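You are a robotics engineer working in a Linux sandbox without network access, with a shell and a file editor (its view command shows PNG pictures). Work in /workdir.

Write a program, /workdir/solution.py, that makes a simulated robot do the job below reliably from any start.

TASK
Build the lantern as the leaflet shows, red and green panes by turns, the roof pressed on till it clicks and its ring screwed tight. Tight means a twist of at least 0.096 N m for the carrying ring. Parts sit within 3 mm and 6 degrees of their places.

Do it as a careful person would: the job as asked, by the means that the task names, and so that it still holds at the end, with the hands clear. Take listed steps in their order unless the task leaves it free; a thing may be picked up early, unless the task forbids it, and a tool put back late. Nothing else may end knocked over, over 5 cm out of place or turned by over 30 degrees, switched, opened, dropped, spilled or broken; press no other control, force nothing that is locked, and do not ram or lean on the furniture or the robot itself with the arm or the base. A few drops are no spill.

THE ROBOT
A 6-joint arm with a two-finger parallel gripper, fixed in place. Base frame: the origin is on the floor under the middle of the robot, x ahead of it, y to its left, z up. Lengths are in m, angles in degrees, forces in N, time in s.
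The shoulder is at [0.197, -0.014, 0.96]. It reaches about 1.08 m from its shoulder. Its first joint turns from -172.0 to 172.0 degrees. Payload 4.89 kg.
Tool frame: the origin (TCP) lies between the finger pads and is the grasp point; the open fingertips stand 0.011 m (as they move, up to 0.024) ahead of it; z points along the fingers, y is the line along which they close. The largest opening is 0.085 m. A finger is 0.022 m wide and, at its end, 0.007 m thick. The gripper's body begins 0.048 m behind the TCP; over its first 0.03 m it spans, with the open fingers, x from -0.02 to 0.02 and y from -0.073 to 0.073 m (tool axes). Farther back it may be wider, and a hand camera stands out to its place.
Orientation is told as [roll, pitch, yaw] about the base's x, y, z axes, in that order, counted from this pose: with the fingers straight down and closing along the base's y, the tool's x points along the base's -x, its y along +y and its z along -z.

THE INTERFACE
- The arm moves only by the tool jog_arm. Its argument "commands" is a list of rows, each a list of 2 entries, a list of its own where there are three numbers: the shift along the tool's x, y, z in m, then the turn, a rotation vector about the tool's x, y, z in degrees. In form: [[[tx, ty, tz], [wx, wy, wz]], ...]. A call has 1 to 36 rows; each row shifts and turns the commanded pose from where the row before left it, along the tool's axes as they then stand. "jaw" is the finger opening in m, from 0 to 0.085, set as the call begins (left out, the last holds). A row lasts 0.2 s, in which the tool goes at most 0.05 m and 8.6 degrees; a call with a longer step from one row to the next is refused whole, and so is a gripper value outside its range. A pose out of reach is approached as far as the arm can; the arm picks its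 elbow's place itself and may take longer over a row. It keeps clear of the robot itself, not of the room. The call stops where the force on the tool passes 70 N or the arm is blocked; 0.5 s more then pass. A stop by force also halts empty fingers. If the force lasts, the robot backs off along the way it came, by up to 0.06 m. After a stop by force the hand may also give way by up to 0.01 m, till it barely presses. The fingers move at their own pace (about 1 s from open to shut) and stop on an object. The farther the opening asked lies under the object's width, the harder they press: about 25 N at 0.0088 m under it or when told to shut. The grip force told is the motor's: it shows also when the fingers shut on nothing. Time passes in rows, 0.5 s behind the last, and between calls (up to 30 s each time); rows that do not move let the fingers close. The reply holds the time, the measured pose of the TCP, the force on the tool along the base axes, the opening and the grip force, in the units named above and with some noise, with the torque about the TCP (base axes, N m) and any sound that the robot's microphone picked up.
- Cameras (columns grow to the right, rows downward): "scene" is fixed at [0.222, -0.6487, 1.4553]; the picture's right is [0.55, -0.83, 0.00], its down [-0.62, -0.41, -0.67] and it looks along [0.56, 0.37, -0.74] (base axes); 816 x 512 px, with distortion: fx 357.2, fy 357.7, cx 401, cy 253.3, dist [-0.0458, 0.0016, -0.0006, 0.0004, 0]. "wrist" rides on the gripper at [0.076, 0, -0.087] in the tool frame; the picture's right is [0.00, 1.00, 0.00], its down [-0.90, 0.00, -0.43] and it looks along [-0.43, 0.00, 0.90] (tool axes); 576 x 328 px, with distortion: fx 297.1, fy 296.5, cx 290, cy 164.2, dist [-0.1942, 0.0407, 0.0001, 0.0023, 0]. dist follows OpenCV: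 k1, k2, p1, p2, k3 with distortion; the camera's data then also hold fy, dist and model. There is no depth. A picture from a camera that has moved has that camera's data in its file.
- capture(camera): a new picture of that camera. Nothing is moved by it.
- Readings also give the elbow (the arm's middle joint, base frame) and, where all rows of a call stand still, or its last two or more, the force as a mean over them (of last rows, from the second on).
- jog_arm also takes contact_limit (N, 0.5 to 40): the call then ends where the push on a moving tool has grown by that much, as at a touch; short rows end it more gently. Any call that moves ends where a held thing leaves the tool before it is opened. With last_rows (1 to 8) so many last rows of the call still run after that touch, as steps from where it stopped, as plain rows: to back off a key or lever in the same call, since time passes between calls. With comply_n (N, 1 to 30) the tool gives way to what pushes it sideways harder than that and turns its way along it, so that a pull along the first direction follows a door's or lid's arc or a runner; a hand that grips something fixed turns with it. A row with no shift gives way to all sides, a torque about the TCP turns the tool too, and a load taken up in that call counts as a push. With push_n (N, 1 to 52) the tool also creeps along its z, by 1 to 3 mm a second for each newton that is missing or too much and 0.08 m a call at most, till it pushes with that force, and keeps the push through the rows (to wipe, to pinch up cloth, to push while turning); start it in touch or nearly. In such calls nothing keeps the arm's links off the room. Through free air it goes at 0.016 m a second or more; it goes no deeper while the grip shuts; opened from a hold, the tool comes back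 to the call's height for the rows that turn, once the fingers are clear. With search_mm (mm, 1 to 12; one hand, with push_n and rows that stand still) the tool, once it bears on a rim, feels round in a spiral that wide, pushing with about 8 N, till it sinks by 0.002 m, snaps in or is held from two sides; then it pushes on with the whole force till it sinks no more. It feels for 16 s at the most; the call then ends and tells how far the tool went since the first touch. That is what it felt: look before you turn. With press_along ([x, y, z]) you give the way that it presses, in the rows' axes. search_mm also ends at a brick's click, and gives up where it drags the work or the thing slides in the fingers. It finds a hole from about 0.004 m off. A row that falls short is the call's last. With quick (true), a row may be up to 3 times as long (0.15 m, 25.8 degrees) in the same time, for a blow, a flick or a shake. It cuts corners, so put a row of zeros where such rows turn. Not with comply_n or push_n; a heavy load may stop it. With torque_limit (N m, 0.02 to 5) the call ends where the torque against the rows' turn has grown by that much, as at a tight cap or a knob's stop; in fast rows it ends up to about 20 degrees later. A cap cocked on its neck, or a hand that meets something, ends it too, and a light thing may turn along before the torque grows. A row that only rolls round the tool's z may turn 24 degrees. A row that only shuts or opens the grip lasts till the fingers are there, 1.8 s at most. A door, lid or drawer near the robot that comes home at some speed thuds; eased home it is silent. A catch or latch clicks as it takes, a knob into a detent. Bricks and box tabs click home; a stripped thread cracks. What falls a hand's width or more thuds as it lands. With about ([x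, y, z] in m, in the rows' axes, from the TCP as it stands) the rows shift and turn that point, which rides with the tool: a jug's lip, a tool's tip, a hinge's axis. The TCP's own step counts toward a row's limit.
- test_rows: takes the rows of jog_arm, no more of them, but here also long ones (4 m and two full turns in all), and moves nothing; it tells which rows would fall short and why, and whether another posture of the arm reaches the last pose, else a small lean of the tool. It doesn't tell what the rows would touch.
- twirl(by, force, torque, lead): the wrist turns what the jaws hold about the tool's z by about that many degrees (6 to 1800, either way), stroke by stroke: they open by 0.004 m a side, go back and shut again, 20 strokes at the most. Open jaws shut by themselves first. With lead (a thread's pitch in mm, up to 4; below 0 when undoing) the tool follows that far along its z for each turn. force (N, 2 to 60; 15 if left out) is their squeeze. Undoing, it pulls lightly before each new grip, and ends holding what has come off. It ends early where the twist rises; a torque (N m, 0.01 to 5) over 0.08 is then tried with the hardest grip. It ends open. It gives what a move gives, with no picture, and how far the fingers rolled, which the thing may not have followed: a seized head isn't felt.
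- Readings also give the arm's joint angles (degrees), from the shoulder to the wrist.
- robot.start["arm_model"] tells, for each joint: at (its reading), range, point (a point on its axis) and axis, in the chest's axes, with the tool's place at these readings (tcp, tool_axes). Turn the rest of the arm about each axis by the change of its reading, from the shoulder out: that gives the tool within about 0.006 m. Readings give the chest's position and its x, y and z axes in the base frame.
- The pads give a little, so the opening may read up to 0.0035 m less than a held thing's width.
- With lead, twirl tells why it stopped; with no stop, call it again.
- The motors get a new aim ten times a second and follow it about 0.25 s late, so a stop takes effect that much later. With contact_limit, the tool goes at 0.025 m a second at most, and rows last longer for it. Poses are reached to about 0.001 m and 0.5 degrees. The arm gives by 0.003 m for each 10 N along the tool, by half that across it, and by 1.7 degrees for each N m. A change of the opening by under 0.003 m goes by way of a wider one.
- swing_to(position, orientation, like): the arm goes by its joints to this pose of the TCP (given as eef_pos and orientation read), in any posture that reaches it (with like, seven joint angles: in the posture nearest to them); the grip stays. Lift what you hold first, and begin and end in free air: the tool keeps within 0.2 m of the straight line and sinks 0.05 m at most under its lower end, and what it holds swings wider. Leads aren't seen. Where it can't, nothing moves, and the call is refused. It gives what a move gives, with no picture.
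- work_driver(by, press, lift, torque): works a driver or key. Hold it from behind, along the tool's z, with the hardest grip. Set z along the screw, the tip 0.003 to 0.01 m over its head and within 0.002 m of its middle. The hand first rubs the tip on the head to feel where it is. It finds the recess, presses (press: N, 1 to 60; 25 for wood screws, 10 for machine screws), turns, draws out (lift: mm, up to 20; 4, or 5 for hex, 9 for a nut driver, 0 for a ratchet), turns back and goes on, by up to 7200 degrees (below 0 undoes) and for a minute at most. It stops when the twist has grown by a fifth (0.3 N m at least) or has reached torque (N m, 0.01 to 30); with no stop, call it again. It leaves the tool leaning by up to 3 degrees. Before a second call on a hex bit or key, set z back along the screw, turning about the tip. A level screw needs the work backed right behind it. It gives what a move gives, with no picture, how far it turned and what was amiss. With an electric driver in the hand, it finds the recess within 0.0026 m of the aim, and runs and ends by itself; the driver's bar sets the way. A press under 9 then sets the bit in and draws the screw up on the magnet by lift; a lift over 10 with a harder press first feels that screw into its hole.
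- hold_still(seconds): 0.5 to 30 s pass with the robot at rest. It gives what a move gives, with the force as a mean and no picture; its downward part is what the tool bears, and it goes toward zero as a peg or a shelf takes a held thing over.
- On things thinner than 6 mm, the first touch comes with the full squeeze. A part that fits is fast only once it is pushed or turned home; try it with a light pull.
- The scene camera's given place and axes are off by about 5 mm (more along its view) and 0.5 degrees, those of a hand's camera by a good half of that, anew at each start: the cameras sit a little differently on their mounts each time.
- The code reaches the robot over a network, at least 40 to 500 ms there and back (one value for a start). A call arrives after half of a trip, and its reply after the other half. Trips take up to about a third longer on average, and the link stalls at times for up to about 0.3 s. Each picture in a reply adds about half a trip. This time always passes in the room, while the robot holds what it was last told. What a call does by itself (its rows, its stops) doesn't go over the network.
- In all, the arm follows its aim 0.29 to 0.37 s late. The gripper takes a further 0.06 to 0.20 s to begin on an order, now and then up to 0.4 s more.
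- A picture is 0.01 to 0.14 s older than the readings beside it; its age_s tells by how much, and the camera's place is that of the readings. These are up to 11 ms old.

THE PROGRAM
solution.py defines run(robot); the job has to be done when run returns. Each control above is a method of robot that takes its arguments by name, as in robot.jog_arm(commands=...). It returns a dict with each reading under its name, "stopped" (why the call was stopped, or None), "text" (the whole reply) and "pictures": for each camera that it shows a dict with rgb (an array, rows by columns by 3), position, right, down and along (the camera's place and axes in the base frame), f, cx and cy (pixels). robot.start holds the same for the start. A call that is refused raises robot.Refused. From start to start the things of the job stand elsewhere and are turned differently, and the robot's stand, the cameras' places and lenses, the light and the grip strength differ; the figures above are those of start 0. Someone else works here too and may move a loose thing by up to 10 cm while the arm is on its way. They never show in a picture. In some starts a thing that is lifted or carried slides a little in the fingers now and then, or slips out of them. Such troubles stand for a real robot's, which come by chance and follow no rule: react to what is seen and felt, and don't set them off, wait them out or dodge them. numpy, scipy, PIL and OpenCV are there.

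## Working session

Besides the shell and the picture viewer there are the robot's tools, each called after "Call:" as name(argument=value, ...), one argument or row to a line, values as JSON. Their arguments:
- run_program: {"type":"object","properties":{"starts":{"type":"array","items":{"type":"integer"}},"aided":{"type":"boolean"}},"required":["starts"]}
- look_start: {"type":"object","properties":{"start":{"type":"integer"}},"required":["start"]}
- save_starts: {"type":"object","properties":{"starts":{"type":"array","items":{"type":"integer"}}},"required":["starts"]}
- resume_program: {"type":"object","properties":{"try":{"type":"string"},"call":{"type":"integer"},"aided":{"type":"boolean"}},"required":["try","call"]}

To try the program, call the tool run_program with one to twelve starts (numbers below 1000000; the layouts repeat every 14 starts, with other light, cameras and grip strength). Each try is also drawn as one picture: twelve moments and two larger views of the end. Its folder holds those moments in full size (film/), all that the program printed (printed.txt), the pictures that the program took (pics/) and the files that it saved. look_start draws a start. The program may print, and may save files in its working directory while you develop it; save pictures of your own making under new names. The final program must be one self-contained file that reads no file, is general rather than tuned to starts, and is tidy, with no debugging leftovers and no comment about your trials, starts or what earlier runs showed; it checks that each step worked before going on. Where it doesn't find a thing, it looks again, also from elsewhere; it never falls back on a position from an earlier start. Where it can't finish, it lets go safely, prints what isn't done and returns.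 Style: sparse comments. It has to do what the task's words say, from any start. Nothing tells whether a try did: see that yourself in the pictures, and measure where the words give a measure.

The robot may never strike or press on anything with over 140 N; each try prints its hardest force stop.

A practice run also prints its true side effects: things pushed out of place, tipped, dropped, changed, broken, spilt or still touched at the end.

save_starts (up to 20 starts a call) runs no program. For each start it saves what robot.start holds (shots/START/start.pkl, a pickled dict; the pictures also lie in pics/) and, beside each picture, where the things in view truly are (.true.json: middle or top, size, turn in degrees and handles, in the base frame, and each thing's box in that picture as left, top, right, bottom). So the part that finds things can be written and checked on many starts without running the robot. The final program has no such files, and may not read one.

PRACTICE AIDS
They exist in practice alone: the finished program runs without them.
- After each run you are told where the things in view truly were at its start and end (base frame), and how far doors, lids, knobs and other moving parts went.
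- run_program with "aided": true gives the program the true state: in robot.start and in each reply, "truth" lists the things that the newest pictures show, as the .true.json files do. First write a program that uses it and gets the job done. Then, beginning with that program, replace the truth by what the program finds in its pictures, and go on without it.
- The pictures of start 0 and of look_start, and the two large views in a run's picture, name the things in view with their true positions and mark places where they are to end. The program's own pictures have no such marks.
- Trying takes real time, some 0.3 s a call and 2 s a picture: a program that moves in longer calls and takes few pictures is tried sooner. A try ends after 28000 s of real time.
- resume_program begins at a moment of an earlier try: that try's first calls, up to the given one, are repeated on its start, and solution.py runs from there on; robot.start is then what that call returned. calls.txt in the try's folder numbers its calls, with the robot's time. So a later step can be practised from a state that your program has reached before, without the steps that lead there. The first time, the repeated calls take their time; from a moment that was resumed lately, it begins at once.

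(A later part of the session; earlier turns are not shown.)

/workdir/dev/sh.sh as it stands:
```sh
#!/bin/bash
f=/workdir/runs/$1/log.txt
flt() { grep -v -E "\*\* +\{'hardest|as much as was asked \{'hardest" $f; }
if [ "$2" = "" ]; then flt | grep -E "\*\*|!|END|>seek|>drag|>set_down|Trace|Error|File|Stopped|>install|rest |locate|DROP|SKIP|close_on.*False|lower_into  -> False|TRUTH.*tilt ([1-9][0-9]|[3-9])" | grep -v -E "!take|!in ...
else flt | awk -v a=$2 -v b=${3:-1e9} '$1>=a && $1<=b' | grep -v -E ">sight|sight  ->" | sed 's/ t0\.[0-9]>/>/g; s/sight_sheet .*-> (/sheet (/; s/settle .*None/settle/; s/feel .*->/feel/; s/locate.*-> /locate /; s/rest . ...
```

Call:
run_program(
  starts=[124,125,126,127,128,129,130,131,132,133,134,135],
)

```text
start 124: the program ran to its end; ended at 872 s after 481 calls; force stops 0; side effects: none; picture: runs/033_start124/film.png
truly, at the start (base frame, m): lantern base middle [0.75, -0.146, 0.795], turned 3.0 degrees; red glass pane middle [1.018, 0.071, 0.779], turned -45.0 degrees; red glass pane middle [0.99, 0.042, 0.779], turned -45.0 degrees; green glass pane middle [0.962, 0.014, 0.779], turned -45.0 degrees; red glass pane middle [0.933, -0.014, 0.779], turned -45.0 degrees; green glass pane middle [0.905, -0.042, 0.779], turned -45.0 degrees; green glass pane middle [0.877, -0.071, 0.779], turned -45.0 degrees; pierced band middle [0.636, -0.311, 0.762], turned -45.0 degrees; pierced band middle [0.608, -0.339, 0.762], turned -45.0 degrees; pierced band middle [0.58, -0.368, 0.762], turned -45.0 degrees; pierced band middle [0.552, -0.396, 0.762], turned -45.0 degrees; pierced band middle [0.523, -0.424, 0.762], turned -45.0 degrees; pierced band middle [0.495, -0.453, 0.762], turned -45.0 degrees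; candle cup middle [0.929, -0.266, 0.765], turned 127.0 degrees; tea light middle [0.95, -0.158, 0.748], turned -144.0 degrees; lantern roof middle [0.693, -0.456, 0.777], turned 123.0 degrees
truly, at the end (base frame, m): lantern base middle [0.75, -0.146, 0.795], turned 3.0 degrees; red glass pane middle [0.726, -0.194, 0.789], turned -27.0 degrees; green glass pane middle [0.778, -0.191, 0.789], turned 33.0 degrees; green glass pane middle [0.696, -0.149, 0.789], turned -87.0 degrees; pierced band middle [0.725, -0.193, 0.834], turned -27.0 degrees; pierced band middle [0.696, -0.15, 0.834], turned -87.0 degrees; lantern roof middle [0.75, -0.146, 0.879], turned 123.0 degrees; carrying ring middle [0.75, -0.146, 0.933], turned -23.0 degrees

start 125: the program ran to its end; ended at 758 s after 425 calls; force stops 0; side effects: none; picture: runs/033_start125/film.png
truly, at the start (base frame, m): lantern base middle [0.765, -0.3, 0.795], turned 117.0 degrees; red glass pane middle [0.912, 0.035, 0.779], turned -45.0 degrees; red glass pane middle [0.884, 0.007, 0.779], turned -45.0 degrees; green glass pane middle [0.856, -0.021, 0.779], turned -45.0 degrees; red glass pane middle [0.827, -0.05, 0.779], turned -45.0 degrees; green glass pane middle [0.799, -0.078, 0.779], turned -45.0 degrees; green glass pane middle [0.771, -0.106, 0.779], turned -45.0 degrees; pierced band middle [0.53, -0.346, 0.762], turned -45.0 degrees; pierced band middle [0.502, -0.375, 0.762], turned -45.0 degrees; pierced band middle [0.474, -0.403, 0.762], turned -45.0 degrees; pierced band middle [0.445, -0.431, 0.762], turned -45.0 degrees; pierced band middle [0.417, -0.46, 0.762], turned -45.0 degrees; pierced band middle [0.389, -0.488, 0.762], turned -45.0 degrees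; candle cup middle [0.91, -0.163, 0.765], turned -86.0 degrees; lantern roof middle [0.582, -0.582, 0.777], turned 4.0 degrees; carrying ring middle [0.418, -0.632, 0.765], turned 161.0 degrees
truly, at the end (base frame, m): lantern base middle [0.764, -0.3, 0.795], turned 116.0 degrees; red glass pane middle [0.741, -0.252, 0.789], turned 25.0 degrees; green glass pane middle [0.711, -0.297, 0.789], turned -94.0 degrees; green glass pane middle [0.795, -0.256, 0.789], turned -34.0 degrees; pierced band middle [0.741, -0.252, 0.834], turned 25.0 degrees; pierced band middle [0.795, -0.256, 0.834], turned -34.0 degrees; pierced band middle [0.711, -0.296, 0.834], turned -94.0 degrees; lantern roof middle [0.764, -0.3, 0.879], turned -5.0 degrees; carrying ring middle [0.764, -0.3, 0.933], turned 150.0 degrees; leaflet middle [0.942, -0.612, 0.873], turned -131.0 degrees

start 126: the program ran to its end; ended at 845 s after 403 calls; force stops 0; side effects: none; picture: runs/033_start126/film.png
truly, at the start (base frame, m): lantern base middle [0.681, -0.349, 0.795], turned -113.0 degrees; red glass pane middle [0.841, -0.035, 0.779], turned -45.0 degrees; red glass pane middle [0.813, -0.064, 0.779], turned -45.0 degrees; green glass pane middle [0.785, -0.092, 0.779], turned -45.0 degrees; red glass pane middle [0.757, -0.12, 0.779], turned -45.0 degrees; green glass pane middle [0.728, -0.148, 0.779], turned -45.0 degrees; green glass pane middle [0.7, -0.177, 0.779], turned -45.0 degrees; pierced band middle [0.46, -0.417, 0.762], turned -45.0 degrees; pierced band middle [0.431, -0.445, 0.762], turned -45.0 degrees; pierced band middle [0.403, -0.474, 0.762], turned -45.0 degrees; pierced band middle [0.375, -0.502, 0.762], turned -45.0 degrees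; pierced band middle [0.346, -0.53, 0.762], turned -45.0 degrees; pierced band middle [0.318, -0.559, 0.762], turned -45.0 degrees; candle cup middle [0.898, -0.125, 0.765], turned -2.0 degrees; tea light middle [0.859, -0.205, 0.748], turned -41.0 degrees; lantern roof middle [0.6, -0.54, 0.777], turned 127.0 degrees
truly, at the end (base frame, m): lantern base middle [0.68, -0.349, 0.795], turned -114.0 degrees; red glass pane middle [0.649, -0.306, 0.789], turned 36.0 degrees; green glass pane middle [0.627, -0.355, 0.789], turned -84.0 degrees; green glass pane middle [0.702, -0.3, 0.789], turned -24.0 degrees; pierced band middle [0.701, -0.3, 0.834], turned -24.0 degrees; pierced band middle [0.618, -0.281, 0.741], turned 23.0 degrees; candle cup middle [0.68, -0.349, 0.783], turned -17.0 degrees; lantern roof middle [0.68, -0.349, 0.879], turned 126.0 degrees; carrying ring middle [0.68, -0.349, 0.933], turned 143.0 degrees; leaflet middle [0.867, -0.701, 0.873], turned -139.0 degrees

start 127: the program ran to its end; ended at 874 s after 447 calls; force stops 0; side effects: none; picture: runs/033_start127/film.png
truly, at the start (base frame, m): lantern base middle [0.838, -0.272, 0.795], turned -133.0 degrees; red glass pane middle [0.983, 0.035, 0.779], turned -45.0 degrees; red glass pane middle [0.955, 0.007, 0.779], turned -45.0 degrees; green glass pane middle [0.926, -0.021, 0.779], turned -45.0 degrees; red glass pane middle [0.898, -0.05, 0.779], turned -45.0 degrees; green glass pane middle [0.87, -0.078, 0.779], turned -45.0 degrees; green glass pane middle [0.841, -0.106, 0.779], turned -45.0 degrees; pierced band middle [0.601, -0.346, 0.762], turned -45.0 degrees; pierced band middle [0.573, -0.375, 0.762], turned -45.0 degrees; pierced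 band middle [0.544, -0.403, 0.762], turned -45.0 degrees; pierced band middle [0.516, -0.431, 0.762], turned -45.0 degrees; pierced band middle [0.488, -0.46, 0.762], turned -45.0 degrees; pierced band middle [0.46, -0.488, 0.762], turned -45.0 degrees; candle cup middle [1.008, -0.034, 0.765], turned 44.0 degrees; tea light middle [1.064, -0.084, 0.748], turned -134.0 degrees; lantern roof middle [0.722, -0.455, 0.777], turned 28.0 degrees
truly, at the end (base frame, m): lantern base middle [0.838, -0.272, 0.795], turned -133.0 degrees; red glass pane middle [0.786, -0.26, 0.789], turned -103.0 degrees; green glass pane middle [0.822, -0.221, 0.789], turned 17.0 degrees; pierced band middle [0.786, -0.261, 0.834], turned -103.0 degrees; pierced band middle [0.823, -0.221, 0.834], turned 18.0 degrees; lantern roof middle [0.838, -0.272, 0.879], turned 47.0 degrees; carrying ring middle [0.839, -0.272, 0.933], turned -28.0 degrees

start 128: the program ran to its end; ended at 771 s after 443 calls; force stops 0; side effects: none; picture: runs/033_start128/film.png
truly, at the start (base frame, m): lantern base middle [0.99, -0.31, 0.795], turned 56.0 degrees; red glass pane middle [0.983, -0.035, 0.779], turned -45.0 degrees; red glass pane middle [0.955, -0.064, 0.779], turned -45.0 degrees; green glass pane middle [0.926, -0.092, 0.779], turned -45.0 degrees; red glass pane middle [0.898, -0.12, 0.779], turned -45.0 degrees; green glass pane middle [0.87, -0.149, 0.779], turned -45.0 degrees; green glass pane middle [0.841, -0.177, 0.779], turned -45.0 degrees; pierced band middle [0.601, -0.417, 0.762], turned -45.0 degrees; pierced band middle [0.573, -0.445, 0.762], turned -45.0 degrees; pierced band middle [0.544, -0.474, 0.762], turned -45.0 degrees;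 pierced band middle [0.516, -0.502, 0.762], turned -45.0 degrees; pierced band middle [0.488, -0.53, 0.762], turned -45.0 degrees; pierced band middle [0.46, -0.559, 0.762], turned -45.0 degrees; candle cup middle [0.83, -0.519, 0.765], turned 117.0 degrees; tea light middle [0.833, -0.386, 0.748], turned -167.0 degrees; lantern roof middle [0.66, -0.639, 0.777], turned 98.0 degrees
truly, at the end (base frame, m): lantern base middle [0.804, -0.34, 0.795], turned 22.0 degrees; red glass pane middle [0.796, -0.393, 0.789], turned -8.0 degrees; red glass pane middle [0.762, -0.307, 0.789], turned 52.0 degrees; green glass pane middle [0.754, -0.36, 0.789], turned -68.0 degrees; pierced band middle [0.796, -0.393, 0.834], turned -8.0 degrees; pierced band middle [0.754, -0.361, 0.834], turned -68.0 degrees; lantern roof middle [0.804, -0.34, 0.879], turned 83.0 degrees; carrying ring middle [0.804, -0.34, 0.933], turned 147.0 degrees

start 129: the program ran to its end; ended at 979 s after 546 calls; force stops 0; side effects: none; picture: runs/033_start129/film.png
truly, at the start (base frame, m): lantern base middle [0.867, -0.318, 0.795], turned 122.0 degrees; red glass pane middle [1.018, 0.0, 0.779], turned -45.0 degrees; red glass pane middle [0.99, -0.028, 0.779], turned -45.0 degrees; green glass pane middle [0.962, -0.057, 0.779], turned -45.0 degrees; red glass pane middle [0.933, -0.085, 0.779], turned -45.0 degrees; green glass pane middle [0.905, -0.113, 0.779], turned -45.0 degrees; green glass pane middle [0.877, -0.141, 0.779], turned -45.0 degrees; pierced band middle [0.636, -0.382, 0.762], turned -45.0 degrees; pierced band middle [0.608, -0.41, 0.762], turned -45.0 degrees; pierced band middle [0.58, -0.438, 0.762], turned -45.0 degrees;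 pierced band middle [0.552, -0.467, 0.762], turned -45.0 degrees; pierced band middle [0.523, -0.495, 0.762], turned -45.0 degrees; pierced band middle [0.495, -0.523, 0.762], turned -45.0 degrees; candle cup middle [1.119, -0.122, 0.765], turned 23.0 degrees; tea light middle [0.976, -0.178, 0.748], turned 123.0 degrees; lantern roof middle [0.729, -0.568, 0.777], turned -129.0 degrees
truly, at the end (base frame, m): lantern base middle [0.793, -0.363, 0.795], turned 120.0 degrees; red glass pane middle [0.74, -0.363, 0.789], turned -90.0 degrees; red glass pane middle [0.82, -0.316, 0.789], turned -30.0 degrees; green glass pane middle [0.766, -0.317, 0.789], turned 30.0 degrees; pierced band middle [0.74, -0.362, 0.834], turned -90.0 degrees; pierced band middle [0.766, -0.317, 0.834], turned 30.0 degrees; lantern roof middle [0.793, -0.363, 0.879], turned -120.0 degrees; carrying ring middle [0.793, -0.363, 0.933], turned -37.0 degrees; leaflet middle [1.15, -0.526, 0.873], turned -124.0 degrees

start 130: the program ran to its end; ended at 857 s after 444 calls; force stops 0; side effects: none; picture: runs/033_start130/film.png
truly, at the start (base frame, m): lantern base middle [0.834, -0.338, 0.795], turned 50.0 degrees; red glass pane middle [0.877, 0.0, 0.779], turned -45.0 degrees; red glass pane middle [0.849, -0.028, 0.779], turned -45.0 degrees; green glass pane middle [0.82, -0.057, 0.779], turned -45.0 degrees; red glass pane middle [0.792, -0.085, 0.779], turned -45.0 degrees; green glass pane middle [0.764, -0.113, 0.779], turned -45.0 degrees; green glass pane middle [0.735, -0.141, 0.779], turned -45.0 degrees; pierced band middle [0.495, -0.382, 0.762], turned -45.0 degrees; pierced band middle [0.467, -0.41, 0.762], turned -45.0 degrees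; pierced band middle [0.438, -0.438, 0.762], turned -45.0 degrees; pierced band middle [0.41, -0.467, 0.762], turned -45.0 degrees; pierced band middle [0.382, -0.495, 0.762], turned -45.0 degrees; pierced band middle [0.354, -0.523, 0.762], turned -45.0 degrees; candle cup middle [0.909, -0.077, 0.765], turned 53.0 degrees; tea light middle [0.508, -0.242, 0.748], turned -136.0 degrees; lantern roof middle [0.582, -0.639, 0.777], turned -68.0 degrees
truly, at the end (base frame, m): lantern base middle [0.804, -0.346, 0.795], turned 40.0 degrees; red glass pane middle [0.753, -0.327, 0.789], turned -110.0 degrees; green glass pane middle [0.795, -0.293, 0.789], turned 10.0 degrees; pierced band middle [0.794, -0.293, 0.834], turned 10.0 degrees; pierced band middle [0.754, -0.327, 0.834], turned -110.0 degrees; lantern roof middle [0.804, -0.346, 0.879], turned -80.0 degrees; carrying ring middle [0.804, -0.346, 0.933], turned -21.0 degrees; leaflet middle [1.017, -0.566, 0.873], turned -135.0 degrees

start 131: the program ran to its end; ended at 905 s after 512 calls; force stops 0; side effects: none; picture: runs/033_start131/film.png
truly, at the start (base frame, m): lantern base middle [0.874, -0.329, 0.795], turned 91.0 degrees; red glass pane middle [1.018, 0.071, 0.779], turned -45.0 degrees; red glass pane middle [0.99, 0.042, 0.779], turned -45.0 degrees; green glass pane middle [0.962, 0.014, 0.779], turned -45.0 degrees; red glass pane middle [0.933, -0.014, 0.779], turned -45.0 degrees; green glass pane middle [0.905, -0.042, 0.779], turned -45.0 degrees; green glass pane middle [0.877, -0.071, 0.779], turned -45.0 degrees; pierced band middle [0.636, -0.311, 0.762], turned -45.0 degrees; pierced band middle [0.608, -0.339, 0.762], turned -45.0 degrees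; pierced band middle [0.58, -0.368, 0.762], turned -45.0 degrees; pierced band middle [0.552, -0.396, 0.762], turned -45.0 degrees; pierced band middle [0.523, -0.424, 0.762], turned -45.0 degrees; pierced band middle [0.495, -0.453, 0.762], turned -45.0 degrees; candle cup middle [0.796, -0.196, 0.765], turned -33.0 degrees; tea light middle [0.972, -0.116, 0.748], turned -51.0 degrees; lantern roof middle [0.735, -0.478, 0.777], turned 23.0 degrees
truly, at the end (base frame, m): lantern base middle [0.813, -0.321, 0.795], turned 72.0 degrees; red glass pane middle [0.796, -0.372, 0.789], turned -18.0 degrees; red glass pane middle [0.777, -0.281, 0.789], turned 41.0 degrees; green glass pane middle [0.76, -0.332, 0.789], turned -78.0 degrees; pierced band middle [0.796, -0.372, 0.834], turned -19.0 degrees; pierced band middle [0.76, -0.332, 0.834], turned -78.0 degrees; lantern roof middle [0.813, -0.321, 0.879], turned 11.0 degrees; carrying ring middle [0.813, -0.322, 0.933], turned -86.0 degrees; leaflet middle [1.105, -0.521, 0.873], turned -133.0 degrees

start 132: the program ran to its end; ended at 914 s after 458 calls; force stops 0; side effects: none; picture: runs/033_start132/film.png
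truly, at the start (base frame, m): lantern base middle [0.763, -0.296, 0.795], turned -38.0 degrees; red glass pane middle [0.948, 0.0, 0.779], turned -45.0 degrees; red glass pane middle [0.919, -0.028, 0.779], turned -45.0 degrees; green glass pane middle [0.891, -0.057, 0.779], turned -45.0 degrees; red glass pane middle [0.863, -0.085, 0.779], turned -45.0 degrees; green glass pane middle [0.834, -0.113, 0.779], turned -45.0 degrees; green glass pane middle [0.806, -0.141, 0.779], turned -45.0 degrees; pierced band middle [0.566, -0.382, 0.762], turned -45.0 degrees; pierced band middle [0.537, -0.41, 0.762], turned -45.0 degrees; pierced band middle [0.509, -0.438, 0.762], turned -45.0 degrees; pierced band middle [0.481, -0.467, 0.762], turned -45.0 degrees; pierced band middle [0.453, -0.495, 0.762], turned -45.0 degrees; pierced band middle [0.424, -0.523, 0.762], turned -45.0 degrees; candle cup middle [0.981, -0.288, 0.765], turned -101.0 degrees; tea light middle [0.967, -0.182, 0.748], turned 154.0 degrees; lantern roof middle [0.618, -0.559, 0.777], turned 113.0 degrees
truly, at the end (base frame, m): lantern base middle [0.763, -0.296, 0.795], turned -38.0 degrees; red glass pane middle [0.72, -0.263, 0.789], turned 52.0 degrees; green glass pane middle [0.713, -0.316, 0.789], turned -68.0 degrees; green glass pane middle [0.771, -0.242, 0.789], turned -8.0 degrees; pierced band middle [0.72, -0.263, 0.834], turned 52.0 degrees; pierced band middle [0.77, -0.243, 0.834], turned -7.0 degrees; lantern roof middle [0.763, -0.296, 0.879], turned 142.0 degrees; carrying ring middle [0.763, -0.296, 0.933], turned -82.0 degrees; leaflet middle [0.968, -0.578, 0.873], turned -130.0 degrees

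start 133: the program ran to its end; ended at 826 s after 409 calls; force stops 0; side effects: none; picture: runs/033_start133/film.png
truly, at the start (base frame, m): lantern base middle [0.764, -0.259, 0.795], turned -139.0 degrees; red glass pane middle [0.983, 0.035, 0.779], turned -45.0 degrees; red glass pane middle [0.955, 0.007, 0.779], turned -45.0 degrees; green glass pane middle [0.926, -0.021, 0.779], turned -45.0 degrees; red glass pane middle [0.898, -0.05, 0.779], turned -45.0 degrees; green glass pane middle [0.87, -0.078, 0.779], turned -45.0 degrees; green glass pane middle [0.841, -0.106, 0.779], turned -45.0 degrees; pierced band middle [0.601, -0.346, 0.762], turned -45.0 degrees; pierced band middle [0.573, -0.375, 0.762], turned -45.0 degrees; pierced band middle [0.544, -0.403, 0.762], turned -45.0 degrees; pierced band middle [0.516, -0.431, 0.762], turned -45.0 degrees; pierced band middle [0.488, -0.46, 0.762], turned -45.0 degrees; pierced band middle [0.46, -0.488, 0.762], turned -45.0 degrees; candle cup middle [0.92, -0.24, 0.765], turned -16.0 degrees; tea light middle [1.018, -0.277, 0.748], turned -19.0 degrees; lantern roof middle [0.726, -0.53, 0.777], turned 107.0 degrees
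truly, at the end (base frame, m): lantern base middle [0.764, -0.259, 0.795], turned -139.0 degrees; red glass pane middle [0.712, -0.242, 0.789], turned -109.0 degrees; green glass pane middle [0.724, -0.295, 0.789], turned -49.0 degrees; pierced band middle [0.712, -0.242, 0.834], turned -109.0 degrees; pierced band middle [0.723, -0.294, 0.834], turned -49.0 degrees; lantern roof middle [0.764, -0.259, 0.879], turned 101.0 degrees; carrying ring middle [0.763, -0.259, 0.933], turned 133.0 degrees

start 134: the program ran to its end; ended at 732 s after 410 calls; force stops 0; side effects: none; picture: runs/033_start134/film.png
truly, at the start (base frame, m): lantern base middle [0.758, -0.332, 0.795], turned -63.0 degrees; red glass pane middle [0.912, -0.035, 0.779], turned -45.0 degrees; red glass pane middle [0.884, -0.064, 0.779], turned -45.0 degrees; green glass pane middle [0.856, -0.092, 0.779], turned -45.0 degrees; red glass pane middle [0.827, -0.12, 0.779], turned -45.0 degrees; green glass pane middle [0.799, -0.148, 0.779], turned -45.0 degrees; green glass pane middle [0.771, -0.177, 0.779], turned -45.0 degrees; pierced band middle [0.53, -0.417, 0.762], turned -45.0 degrees; pierced band middle [0.502, -0.445, 0.762], turned -45.0 degrees; pierced band middle [0.474, -0.474, 0.762], turned -45.0 degrees; pierced band middle [0.445, -0.502, 0.762], turned -45.0 degrees; pierced band middle [0.417, -0.53, 0.762], turned -45.0 degrees; pierced band middle [0.389, -0.559, 0.762], turned -45.0 degrees; candle cup middle [0.914, -0.24, 0.765], turned 131.0 degrees; tea light middle [0.682, -0.23, 0.748], turned 138.0 degrees; lantern roof middle [0.65, -0.507, 0.777], turned -71.0 degrees
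truly, at the end (base frame, m): lantern base middle [0.758, -0.332, 0.795], turned -63.0 degrees; red glass pane middle [0.734, -0.284, 0.789], turned 27.0 degrees; green glass pane middle [0.704, -0.328, 0.789], turned -93.0 degrees; green glass pane middle [0.787, -0.286, 0.789], turned -33.0 degrees; pierced band middle [0.787, -0.287, 0.834], turned -33.0 degrees; pierced band middle [0.734, -0.284, 0.834], turned 27.0 degrees; lantern roof middle [0.758, -0.332, 0.879], turned -64.0 degrees; carrying ring middle [0.758, -0.332, 0.933], turned 152.0 degrees; leaflet middle [0.91, -0.632, 0.873], turned -140.0 degrees

start 135: the program ran to its end; ended at 892 s after 471 calls; force stops 0; side effects: none; picture: runs/033_start135/film.png
truly, at the start (base frame, m): lantern base middle [0.748, -0.218, 0.795], turned 151.0 degrees; red glass pane middle [1.018, 0.071, 0.779], turned -45.0 degrees; red glass pane middle [0.99, 0.042, 0.779], turned -45.0 degrees; green glass pane middle [0.962, 0.014, 0.779], turned -45.0 degrees; red glass pane middle [0.933, -0.014, 0.779], turned -45.0 degrees; green glass pane middle [0.905, -0.042, 0.779], turned -45.0 degrees; green glass pane middle [0.877, -0.071, 0.779], turned -45.0 degrees; pierced band middle [0.636, -0.311, 0.762], turned -45.0 degrees; pierced band middle [0.608, -0.339, 0.762], turned -45.0 degrees; pierced band middle [0.58, -0.368, 0.762], turned -45.0 degrees; pierced band middle [0.552, -0.396, 0.762], turned -45.0 degrees; pierced band middle [0.523, -0.424, 0.762], turned -45.0 degrees; pierced band middle [0.495, -0.453, 0.762], turned -45.0 degrees; candle cup middle [0.896, -0.425, 0.765], turned -104.0 degrees; tea light middle [0.911, -0.247, 0.748], turned 19.0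 degrees; lantern roof middle [0.711, -0.488, 0.777], turned -150.0 degrees
truly, at the end (base frame, m): lantern base middle [0.748, -0.218, 0.795], turned 151.0 degrees; red glass pane middle [0.701, -0.192, 0.789], turned 61.0 degrees; green glass pane middle [0.747, -0.165, 0.789], turned 1.0 degrees; pierced band middle [0.701, -0.192, 0.834], turned 61.0 degrees; pierced band middle [0.747, -0.164, 0.834], turned 1.0 degrees; lantern roof middle [0.748, -0.218, 0.879], turned -149.0 degrees; carrying ring middle [0.748, -0.218, 0.933], turned -23.0 degrees
```

```bash
cd /workdir; cat > dev/stat.sh <<'E'
#!/bin/bash
for d in /workdir/runs/$1_*; do echo "${d##*/} [$(head -3 $d/printed.txt)] twist=$(grep mean_twist $d/log.txt | tail -1 | awk '{print $NF}') slips=$(grep 'slipped out' $d/log.txt | awk '{print $1}' | uniq | wc -l) finds=$(grep -c '>find' $d/log.txt) noin=$(grep -c 'lower_into  -> False' $d/log.txt) miss=$(grep -c 'close_on.*-> False' $d/log.txt) pop=$(grep -c "'pop'" $d/log.txt) thud=$(grep -c thud $d/log.txt)"; done
E
chmod +x dev/stat.sh; dev/stat.sh 033; dev/sh.sh 033_start126
```

```text
033_start124 [] twist=0.17 slips=0 finds=0 noin=1 miss=0 pop=0 thud=0
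033_start125 [] twist=0.16 slips=0 finds=0 noin=0 miss=0 pop=0 thud=0
033_start126 [] twist=0.17 slips=0 finds=0 noin=0 miss=0 pop=0 thud=0
033_start127 [] twist=0.19 slips=0 finds=0 noin=0 miss=0 pop=0 thud=0
033_start128 [] twist=0.17 slips=0 finds=0 noin=0 miss=0 pop=0 thud=0
033_start129 [] twist=0.16 slips=0 finds=0 noin=0 miss=1 pop=0 thud=0
033_start130 [] twist=0.15 slips=0 finds=0 noin=0 miss=0 pop=0 thud=0
033_start131 [] twist=0.61 slips=0 finds=0 noin=1 miss=1 pop=1 thud=0
033_start132 [] twist=0.16 slips=0 finds=0 noin=0 miss=0 pop=0 thud=0
033_start133 [] twist=0.16 slips=0 finds=1 noin=0 miss=0 pop=0 thud=0
033_start134 [] twist=0.15 slips=0 finds=0 noin=0 miss=0 pop=0 thud=0
033_start135 [] twist=0.15 slips=0 finds=0 noin=0 miss=0 pop=0 thud=0
>cup@50 >tea@91 >red@125 >red@167 >red@202 >green@239 >green@271 >green@305 >band@339 
 372 #191 **  3: it sank and bears again, or is held from two sides {'the tool went since the first touch': [0.0013, -0.0006, -0.0
>band@375 >band@414 
 462 #234 **  3: it sank and bears again, or is held from two sides {'the tool went since the first touch': [-0.0062, 0.0052, -0.0
>band@465 
 532 #260 **  3: it sank and bears again, or is held from two sides {'the tool went since the first touch': [-0.0007, -0.0017, 0.0
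>band@535 >band@588 
 627 #304 **  3: it sank and bears again, or is held from two sides {'the tool went since the first touch': [0.0008, 0.001, -0.03]
>roof@630 >ring@671 
 829 #392 **  16: the torque grew by the amount asked {} <680.6 -349.1 948.3 y-34.6> w9.2
 845 #403 END real 526 s, cpu 12 mount [-0.76 1.44 2.74]
```

```bash
cd /workdir && wc -l src/*.py && cat src/p5_steps.py
```

```text
  179 src/p1_geom.py
  500 src/p2_vision.py
  220 src/p3_arm.py
  359 src/p4_job.py
  481 src/p5_steps.py
 1739 total


# The leaflet's steps: the part, its place in the base, the turns that suit it, the height of the rim that it passes.
SIDES = np.arange(0, 360, 60)
STEPS = ([("cup", pose(UP * FLOOR), SIDES + 90, PEG_TOP), ("tea", pose(UP * TEA_SEAT), SIDES + 90, FLOOR + CUP_HEIGHT)]
         + [(kind, standing(towards(angle) * CHANNEL + UP * height, angle + 90), (0, 180), POST_TOP)
            for kind, height, angles in (("red", FLOOR, SIDES[::2]), ("green", FLOOR, SIDES[1::2]),
                                         ("band", FLOOR + PANE_HEIGHT, SIDES)) for angle in angles]
         + [("roof", pose(UP * ROOF_SEAT), SIDES, POST_TOP),
            ("ring", pose(UP * RING_START), np.arange(0, 360, 10), ROOF_SEAT + STUD_TOP)])
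PECKS = [(0, 0, 0)] * 3 + [(0, 1.5, 0), (0, -1.5, 0), (0, 0, 0), (1.5, 0, 0), (-1.5, 0, 0)]
# The rounds of a search: the turn of a sweep over the table, if any, the slant of the close views, the score to reach.
SEARCHES = [(None, 38, 0.35), (None, 20, 0.3), (0, 32, 0.3), (9, 42, 0.26), (-9, 24, 0.26), (None, 28, 0.22)]
WIDE_REACHES = (16, 12, 8, 5, 3, 2, 2)
TIGHT = 0.15


class Job:
    def __init__(self, robot):
        self.arm, self.bench = Arm(robot), Bench()
        self.held, self.searches = None, 0

    # Looking

    def look(self):
        shot = self.arm.look()
        if self.held:
            shot.seen *= 1 - shot.silhouette(placed(shot.tool @ self.held.hold, self.held.shape), 6)
        return shot

    def sweep(self, shift):
        """Pictures of the whole table."""
        shots = []
        for distance, lean, angles in ((590, 0, (-66, -44, -22, 0)), (760, 6, (-6, -24, -42, -60))):
            for angle in np.add(angles, shift):
                self.arm.travel(tool_pose(polar(distance, angle, 1130), angle, lean), 1130, None if self.held else 85)
                shots.append(self.look())
        return shots

    def views(self, target, distance, angles, least_height):
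        """Pictures of a place from several sides, each given as a turn and a slant."""
        shots, leaflet = [], self.bench.table.leaflet_fence()
        for turn, slant in angles:
            for share in (1, 0.7, 0.4, 0):
                goal = view_pose(target, distance, bearing(target) + turn * share, slant)
                goal = within_reach(backed(goal, max(least_height - at(goal)[2], 0)))
                if (Posture(goal).stretch < STRETCH + 2 and abs(Posture(goal).roll) < ROLL_LIMIT
                        and clearance(goal, hand_balls(85), leaflet) > 3):
                    self.arm.travel(goal, self.safe_height() + 10, None if self.held else 85)
                    break
            shots.append(self.look())
        return shots

    def survey(self):
        for shift in (0, 9, -9):
            shots = self.sweep(shift)
            self.arm.eye.mount, self.arm.eye.wood = np.eye(4), wood_colour(shots)
            missing = self.bench.take_stock(shots)
            if not missing:
                return shots
        raise Trouble("could not find the " + missing)

    def seek_base(self):
        for shift in (0, 9, -9):
            if self.bench.base in self.bench.refresh(self.sweep(shift), self.held):
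                return
        raise Trouble("could not find the base")

    def measure_base(self, calibrate=False):
        """Close views of the base; they also tell how the camera sits on its mount."""
        base, eye = self.bench.base, self.arm.eye
        angles = ((-130, 25), (-60, 45), (0, 20), (60, 45), (130, 25))[::1 if calibrate else 2]
        for _ in range(3):
            shots, mount = self.views(base.place + UP * 60, 230, angles, self.safe_height() + 10), eye.mount
            frame, support = refine(shots, base.shape, base.frame, (10, 10, 10 * calibrate, 0, 0, 20),
                                    reaches=WIDE_REACHES, blockers=base.blockers, calibrate=calibrate)
            if support.min() > 0.3 and support.mean() > 0.5:
                base.frame = frame
                return
            eye.mount = mount
            self.seek_base()
        raise Trouble("could not measure the base")

    def base_stayed(self, shot):
        base = copy(self.bench.base)
        found = self.bench.fit(base, [shot], (5, 3, 2, 2), 2.0, 0.22)
        before = self.bench.base.frame
        return found and length(base.place - at(before)) + length(turn_between(before, base.frame)) < 0.9

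    def find(self, thing):
        """Looks for a part that fell or was moved: round its last place, then over the whole table."""
        bench, searched, best = self.bench, [], (0.0, None)
        for shift, slant, enough in SEARCHES:
            centre = thing.place
            if shift is not None:
                shots = self.sweep(shift)
                bench.refresh(shots, thing)
                plain, frame = bench.locate(thing, shots, bench.table.grid, searched)
                centre = at(frame) if plain > 0.15 else centre
            self.searches += 1
            angles = [(turn + (0, 18, -18)[self.searches % 3], slant) for turn in (-125, -45, 45, 125)]
            searched.append(np.r_[centre[:2], bench.table.z + 15])
            shots = self.views(searched[-1], 220, angles, self.safe_height() - 20)
            best = max(best, bench.locate(thing, shots, Grid(centre, 140, 2.5)), key=lambda result: result[0])
            if best[0] > enough:
                return bench.rest(thing, best[1])
        raise Trouble("could not find the " + NAMES[thing.kind])

    def sight(self, thing):
        """Checks, from just above it, that a standing part is where it was; False if it is far off."""
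        shot, before = self.look(), thing.frame
        if thing.kind in SHEETS:
            frame, plain = sight_sheet(shot, before, SHEETS[thing.kind], COLOURS[thing.kind], across=9, along=12)
            if plain < 0.4:
                raise Lost("it isn't where it stood")
            x, y, _ = at(inverse(before) @ frame)
            if thing.rack:
                change = pose(before[:3, 1] * y)
                thing.rack.frame = change @ thing.rack.frame
                self.bench.carry_along(thing.rack, change)
            thing.frame = before @ pose((x, y, 0))
        elif not self.bench.fit(thing, [shot], WIDE_REACHES):
            raise Lost("it isn't where it stood")
        return length(thing.place - at(before)) < 8

    def check_hold(self, shot):
        """Measures how the held part has slid in the fingers."""
        thing = self.held
        frame, colour = shot.tool @ thing.hold, COLOURS[thing.kind]
        if thing.kind in SHEETS:
            found, plain = sight_sheet(shot, frame, SHEETS[thing.kind], colour, along=6, down=16)
            seen = plain > 0.2
        else:
            found, support = max((refine([shot], thing.shape, raised(frame, -drop), (1, 1, 3, 0, 0, 0), colour,
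                                         (5, 3, 2, 2)) for drop in range(0, 17, 4)), key=lambda fit: fit[1][0])
            seen = support[0] > 0.3
        shift = at(inverse(frame) @ found) * seen
        thing.hold = thing.hold @ pose(np.sign(shift) * np.maximum(abs(shift) - 0.8, 0))

    # Handling

    def safe_height(self):
        """The TCP's height at which the fingers and what they hold pass over everything."""
        top = max(part[:, 2].max() for part in self.bench.base.parts())
        return top + 25 + (max(length(at(self.held.hold)), 24) if self.held else 24)

    def rise(self, least=0):
        self.arm.move(raised(self.arm.tool, max(self.safe_height() - at(self.arm.tool)[2], least)), 25)

    def close_on(self, grasp):
        """From the hover to the grasp, by touch, and shuts the fingers."""
        arm, slack = self.arm, 6 if grasp.width == STEM_WIDTH else max(1.6, grasp.width / 16)
        if not arm.move(backed(grasp.tool, 22), 8, contact_limit=8):
            arm.settle(backed(grasp.tool, 22), tolerance=0.6, tries=3)
            arm.feel(grasp.tool[:3, 2], [(22, 3)], 5)
        # What lies flat leaves the tips little to hold: they start low, and rise while they shut on a rack's edge.
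        for rise in [0] if grasp.regular else [-1.5, -0.3, 0.9, 2.1]:
            if length(at(arm.tool) - at(grasp.tool)) > 4:
                break
            arm.settle(raised(grasp.tool, rise), tolerance=0.7, tries=3 if grasp.regular else 1)
            excess = arm.grip() - grasp.width
            if abs(excess) < slack:
                return True
            arm.release(grasp.opening)
            if excess < 0:
                break
        arm.move(backed(grasp.tool, HOVER), 15)
        return False

    def grip(self, thing, sighted=True):
        for _ in range(4):
            grasp, before = self.bench.any_grasp(thing), thing.frame
            if not grasp:
                raise Lost("there is no way to grip the " + NAMES[thing.kind])
            self.arm.travel(backed(grasp.tool, HOVER), self.safe_height(), grasp.opening)
            if not (sighted and grasp.regular) or self.sight(thing):
                break
        tool = thing.frame @ inverse(before) @ grasp.tool
        thing.tried.append(tool)
        if not self.close_on(grasp._replace(tool=tool)):
            raise Lost("the fingers didn't find it")
        if thing.kind in ("cup", "tea") and thing.upright:
            thing.frame = standing(thing.place, yaw_of(tool))
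        # The pads centre the part and turn it to themselves; they don't take up the hand's other errors.
        miss = at(inverse(self.arm.tool) @ tool) * (1, 0, 1)
        turn = turn_between(self.arm.tool, tool) * (0, 1, thing.kind == "roof")
        if thing.rack:
            self.bench.slots.append(copy(thing))
        thing.hold, thing.rack = pose(miss, turn) @ inverse(tool) @ thing.frame, None
        self.arm.holding, thing.grasp, self.held = self.arm.opening, grasp, thing

    def pick(self, thing):
        self.grip(thing)
        self.arm.move(raised(self.arm.tool, 20), 5)

    def let_go(self):
        thing, self.held = self.held, None
        thing.frame = self.arm.tool @ thing.hold
        self.arm.release(self.arm.opening + 10)

    def put_into_slot(self):
        """Puts the held sheet into an empty slot, where it can't topple. False if there is none that takes it."""
        sheet = self.held
        slot = self.bench.empty_slot(sheet)
        if not slot:
            return False
        self.arm.travel(raised(slot.frame @ inverse(sheet.hold), 30), self.safe_height())
        self.check_hold(self.arm.look())
        if not self.lower_into(slot.frame, RACK_HEIGHT - SLOT_FLOOR):
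            return False
        self.let_go()
        sheet.frame, sheet.rack = slot.frame, slot.rack
        self.arm.move(backed(self.arm.tool, HOVER), 10)
        return True

    def set_down(self, avoid=NO_OBSTACLES):
        thing = self.held
        if thing.kind in SHEETS and thing.grasp.regular and self.put_into_slot():
            return
        seat = self.bench.resting_place(thing, avoid)
        if seat is None:
            raise Trouble("there is no room to set the %s down" % NAMES[thing.kind])
        self.arm.travel(raised(seat @ inverse(thing.hold), 22), self.safe_height())
        self.arm.settle(raised(seat @ inverse(thing.hold), 22), tolerance=1, tries=3)
        self.arm.feel(-UP, [(10, 3), (18, 1.5)], 3)
        self.let_go()
        thing.frame = seat
        self.arm.move(backed(self.arm.tool, HOVER), 10)
        if not thing.upright:
            self.find(thing)

    def set_aside(self, thing, avoid):
        try:
            self.pick(thing)
            self.set_down(avoid)
        except Lost:
            self.recover(thing)

    def clear_way(self, thing):
        """Sets aside any loose part that keeps the hand from this one."""
        bench = self.bench
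        others = [other for other in bench.loose if other.kind not in SHEETS and other is not thing]
        for other in sorted(others, key=lambda t: length(t.place - thing.place)) * 2:
            if bench.any_grasp(thing):
                return
            grasp = bench.plan(thing, other)
            if grasp and bench.any_grasp(other):
                self.set_aside(other, bench.lane(grasp))

    def take(self, thing):
        """Ends with the part upright in an upright hand, after setting it down nearer if need be."""
        self.clear_way(thing)
        for _ in range(5):
            self.pick(thing)
            if thing.grasp.regular and lean_of(self.arm.tool) < 2:
                return
            self.set_down()
        raise Lost("the %s stays out of reach" % NAMES[thing.kind])

    def recover(self, thing, seat=None):
        """Looks for a lost part. One that fell right over its seat, or over where it stood, is first tried there."""
        if self.held:
            before = thing.frame
            self.let_go()
            guided = thing.kind not in SHEETS or thing.place[2] < self.bench.table.z + POST_TOP - 2
            if seat is not None and guided and length(thing.place[:2] - seat[:2]) < 3:
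                thing.frame = standing(seat, yaw_of(thing.frame))
                return
            guided = thing.kind not in SHEETS or thing.place[2] < at(before)[2] + 22
            if guided and tilt_of(before) < 1.5 and length(thing.place[:2] - at(before)[:2]) < 6:
                thing.frame = before
                return
        self.find(thing)

    def drag_base(self, goal):
        arm, base = self.arm, self.bench.base
        before, way = base.frame, np.r_[goal - base.place[:2], 0]
        grasp = self.bench.base_grasp(way)
        arm.travel(backed(grasp.tool, HOVER), self.safe_height(), grasp.opening)
        if not self.bench.fit(base, [self.look()]):
            return self.seek_base()
        grasp = grasp._replace(tool=base.frame @ inverse(before) @ grasp.tool)
        if length(base.place - at(before)) < 8 and self.close_on(grasp):
            start = at(arm.tool)
            arm.feel(way / length(way), [(length(way), 5)], 15)
            base.frame = pose((at(arm.tool) - start) * (1, 1, 0)) @ base.frame
            arm.release(30)
            arm.move(backed(arm.tool, HOVER), 15)
            if not self.bench.fit(base, [self.look()], WIDE_REACHES):
                self.seek_base()

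    def place_base(self):
        """Slides the base to where the hand gets at it and at the parts. True if anything had to be moved."""
        bench = self.bench
        for attempt in range(10):
            lanes = bench.lanes()
            if bench.good_sites(bench.base.place) and not len(lanes):
                return attempt > 0
            small = [thing for thing in bench.loose if thing.kind in ("cup", "tea", "ring") and bench.plan(thing)]
            path = bench.choose_site(lanes, *small)
            first = [thing for thing in small if bench.must_go_first(thing, path)]
            if not first:
                self.drag_base(path[-1])
                continue
            track = np.c_[path, np.tile((BASE_RADIUS + 10, 0), (len(path), 1))]
            self.set_aside(min(first, key=lambda t: radius(t.place)), np.vstack([lanes, track]))
        raise Trouble("could not bring the base within reach")

    def lower_into(self, seat, entry):
        """Lowers the held part to its seat, past a rim that lies so much higher. True if it came to rest there."""
        arm, thing = self.arm, self.held

        def left():
            return at(arm.tool @ thing.hold)[2] - at(seat)[2]

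        arm.settle(raised(seat @ inverse(thing.hold), entry + 9), length(at(thing.hold)))
        if thing.kind == "ring":
            # The thread jerks the ring down as it takes; in a hard grip that would unlatch the roof.
            arm.ease_grip(4.5)
        quick = max(entry - 12, 0)
        met = arm.feel(-UP, [(15, 2), (quick, 5), (entry - quick + 1, 2)], 2 if thing.kind == "ring" else 4)
        if thing.kind in SHEETS:
            if left() > entry - 2.5:
                self.check_hold(arm.look())
            if abs(left() - entry) < 2.5:
                arm.jog([STILL] * 3, push_n=6, search_mm=4, press_along=list(-UP @ arm.tool[:3, :3]))
            if 1.5 < left() < entry - 1:
                met = arm.feel(-UP, [(left() + 7, 3)], 7)
        if thing.kind == "ring":
            seated = left() > -5
        else:
            seated = left() < min(entry / 2, 9) or (thing.kind == "roof" and arm.latched)
        if met and seated:
            return True
        arm.move(raised(arm.tool, entry + 9 - left()), 5)
        arm.grip()
        return False

    def deliver(self, local, turns, entry):
        """Brings the held part into its place. False if it doesn't go in, or the base has left the hand's reach."""
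        arm, thing, base = self.arm, self.held, self.bench.base
        for measured in range(3):
            if thing.kind not in SHEETS:
                self.rise()
                self.check_hold(arm.look())
            seat = min((base.frame @ local @ standing((0, 0, 0), turn) for turn in turns),
                       key=lambda frame: abs(Posture(frame @ inverse(thing.hold)).roll))
            arm.travel(raised(seat @ inverse(thing.hold), entry + 20), self.safe_height())
            shot = None if thing.kind in ("roof", "ring") else self.look()
            if thing.kind in SHEETS:
                self.check_hold(shot)
            if shot is None or measured == 2 or self.base_stayed(shot):
                return self.lower_into(seat, entry)
            self.measure_base()
            if not self.bench.good_sites(base.place):
                return False

    def install(self, kind, local, turns, rim):
        """Takes the nearest part of that kind to its place in the base, and gets it back if it is lost."""
        arm, bench = self.arm, self.bench
        things = sorted((t for t in bench.loose if t.kind == kind), key=lambda t: radius(t.place))
        pecks = cycle(PECKS)
        for _ in range(16):
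            thing = next(filter(bench.any_grasp, things), things[0])
            try:
                if thing.upright and length(thing.place - at(bench.base.frame @ local)) < 3.5:
                    self.grip(thing, sighted=False)
                    if not arm.feel(-UP, [(9, 1.5)], 4):
                        continue
                else:
                    if self.place_base():
                        self.measure_base()
                    self.take(thing)
                    if not self.deliver(local @ pose(next(pecks)), turns, rim - at(local)[2]):
                        self.set_down()
                        if kind in SHEETS and not thing.rack:
                            self.find(thing)
                        self.measure_base()
                        continue
                if kind == "roof":
                    self.press_roof()
                if kind == "ring":
                    self.screw_ring()
                else:
                    self.let_go()
            except Lost:
                self.recover(thing, at(bench.base.frame @ local))
                continue
            self.rise(40)
            return bench.add(thing, standing(at(local), yaw_of(inverse(bench.base.frame) @ thing.frame)))
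        raise Trouble("could not fit the " + NAMES[kind])

    # The roof and its ring

    def press_roof(self):
        """Presses the held roof on till it clicks, in the end with a wiggle."""
        wiggle = [[(0, 0, 0), (0, 0, turn)] for turn in (2, 2, -2, -2, -2, -2, 2, 2)]
        for force, rows in ((12, [STILL] * 6), (18, [STILL] * 6), (18, wiggle), (28, wiggle)):
            if not self.arm.latched:
                self.arm.jog(rows, push_n=force)
        if not self.arm.latched:
            raise Trouble("the roof doesn't click")

    def latch_roof_again(self):
        """Reaches past the ring for the roof's neck and presses it on."""
        arm, before = self.arm, self.arm.tool
        height, behind, _, width = GRIPS["roof"]
        arm.release(46)
        arm.settle(raised(before, self.bench.base.place[2] + ROOF_SEAT + height - behind + fingertip(width)
                          - at(before)[2]), tries=3)
        arm.grip()
        self.press_roof()
        arm.release(46)
        arm.settle(before, tries=3)

    def mean_twist(self, count=6):
        twists = []
        for _ in range(count):
            self.arm.jog([STILL])
            twists.append(self.arm.twist)
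        return np.mean(twists)

    def tighten(self):
        """Turns the ring on with the hardest grip, leaning on the roof. True once the twist is enough."""
        if self.arm.grip() < GRIPS["ring"][3] / 2:
            raise Lost("the ring isn't on its stud")
        for _ in range(12):
            self.arm.jog([[(0, 0, 0), (0, 0, 1.5)]] * 2, push_n=10)
            if self.mean_twist() > TIGHT:
                return True
        return False

    def screw_ring(self):
        """Runs the ring down by half turns with fingers that barely close on it, then tightens it."""
        arm, ring, (height, behind, _, width) = self.arm, self.held, GRIPS["ring"]
        centre = np.r_[at(arm.tool)[:2], self.bench.base.place[2] + RING_START + height - behind + fingertip(width)]
        ring.frame, self.held = arm.tool @ ring.hold, None
        for stroke in range(1, 17):
            if not arm.latched:
                self.latch_roof_again()
            if Posture(arm.tool).roll > 20:
                arm.release(46)
                arm.jog([[(0, 0, 0), (0, 0, -22.5)]] * 8)
                arm.settle(tool_pose(centre - UP * RING_PITCH * min(stroke / 2, 4), yaw_of(arm.tool)), tries=3)
            arm.release(9)
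            rows = [[(0, 0, 0), (0, 0, 6)]] * round((90 - Posture(arm.tool).roll) / 6)
            if (arm.jog(rows, torque_limit=0.06) or stroke > 13) and self.tighten() and arm.latched:
                return arm.release(46)
        raise Trouble("the ring doesn't get tight")

    def build(self):
        overview = self.survey()
        self.place_base()
        self.measure_base(calibrate=True)
        self.bench.refit(overview)
        for step in STEPS:
            self.install(*step)
        self.rise(60)

    def give_up(self):
        """Sets down what the hand holds and takes the hand away."""
        if self.held:
            try:
                self.set_down()
            except Lost:
                pass
            except Trouble:
                self.arm.holding = False
                self.arm.feel(-UP, [(250, 4)], 4)
        self.arm.release(self.arm.opening + 12)
        self.arm.move(raised(self.arm.tool, 100), 15)


def run(robot):
    job = Job(robot)
    try:
        job.build()
    except (Trouble, robot.Refused) as trouble:
        left = [NAMES[step[0]] for step in STEPS[len(job.bench.built):]]
        print("Stopped: %s. Not fitted: %s." % (trouble, ", ".join(left)))
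        job.give_up()
```

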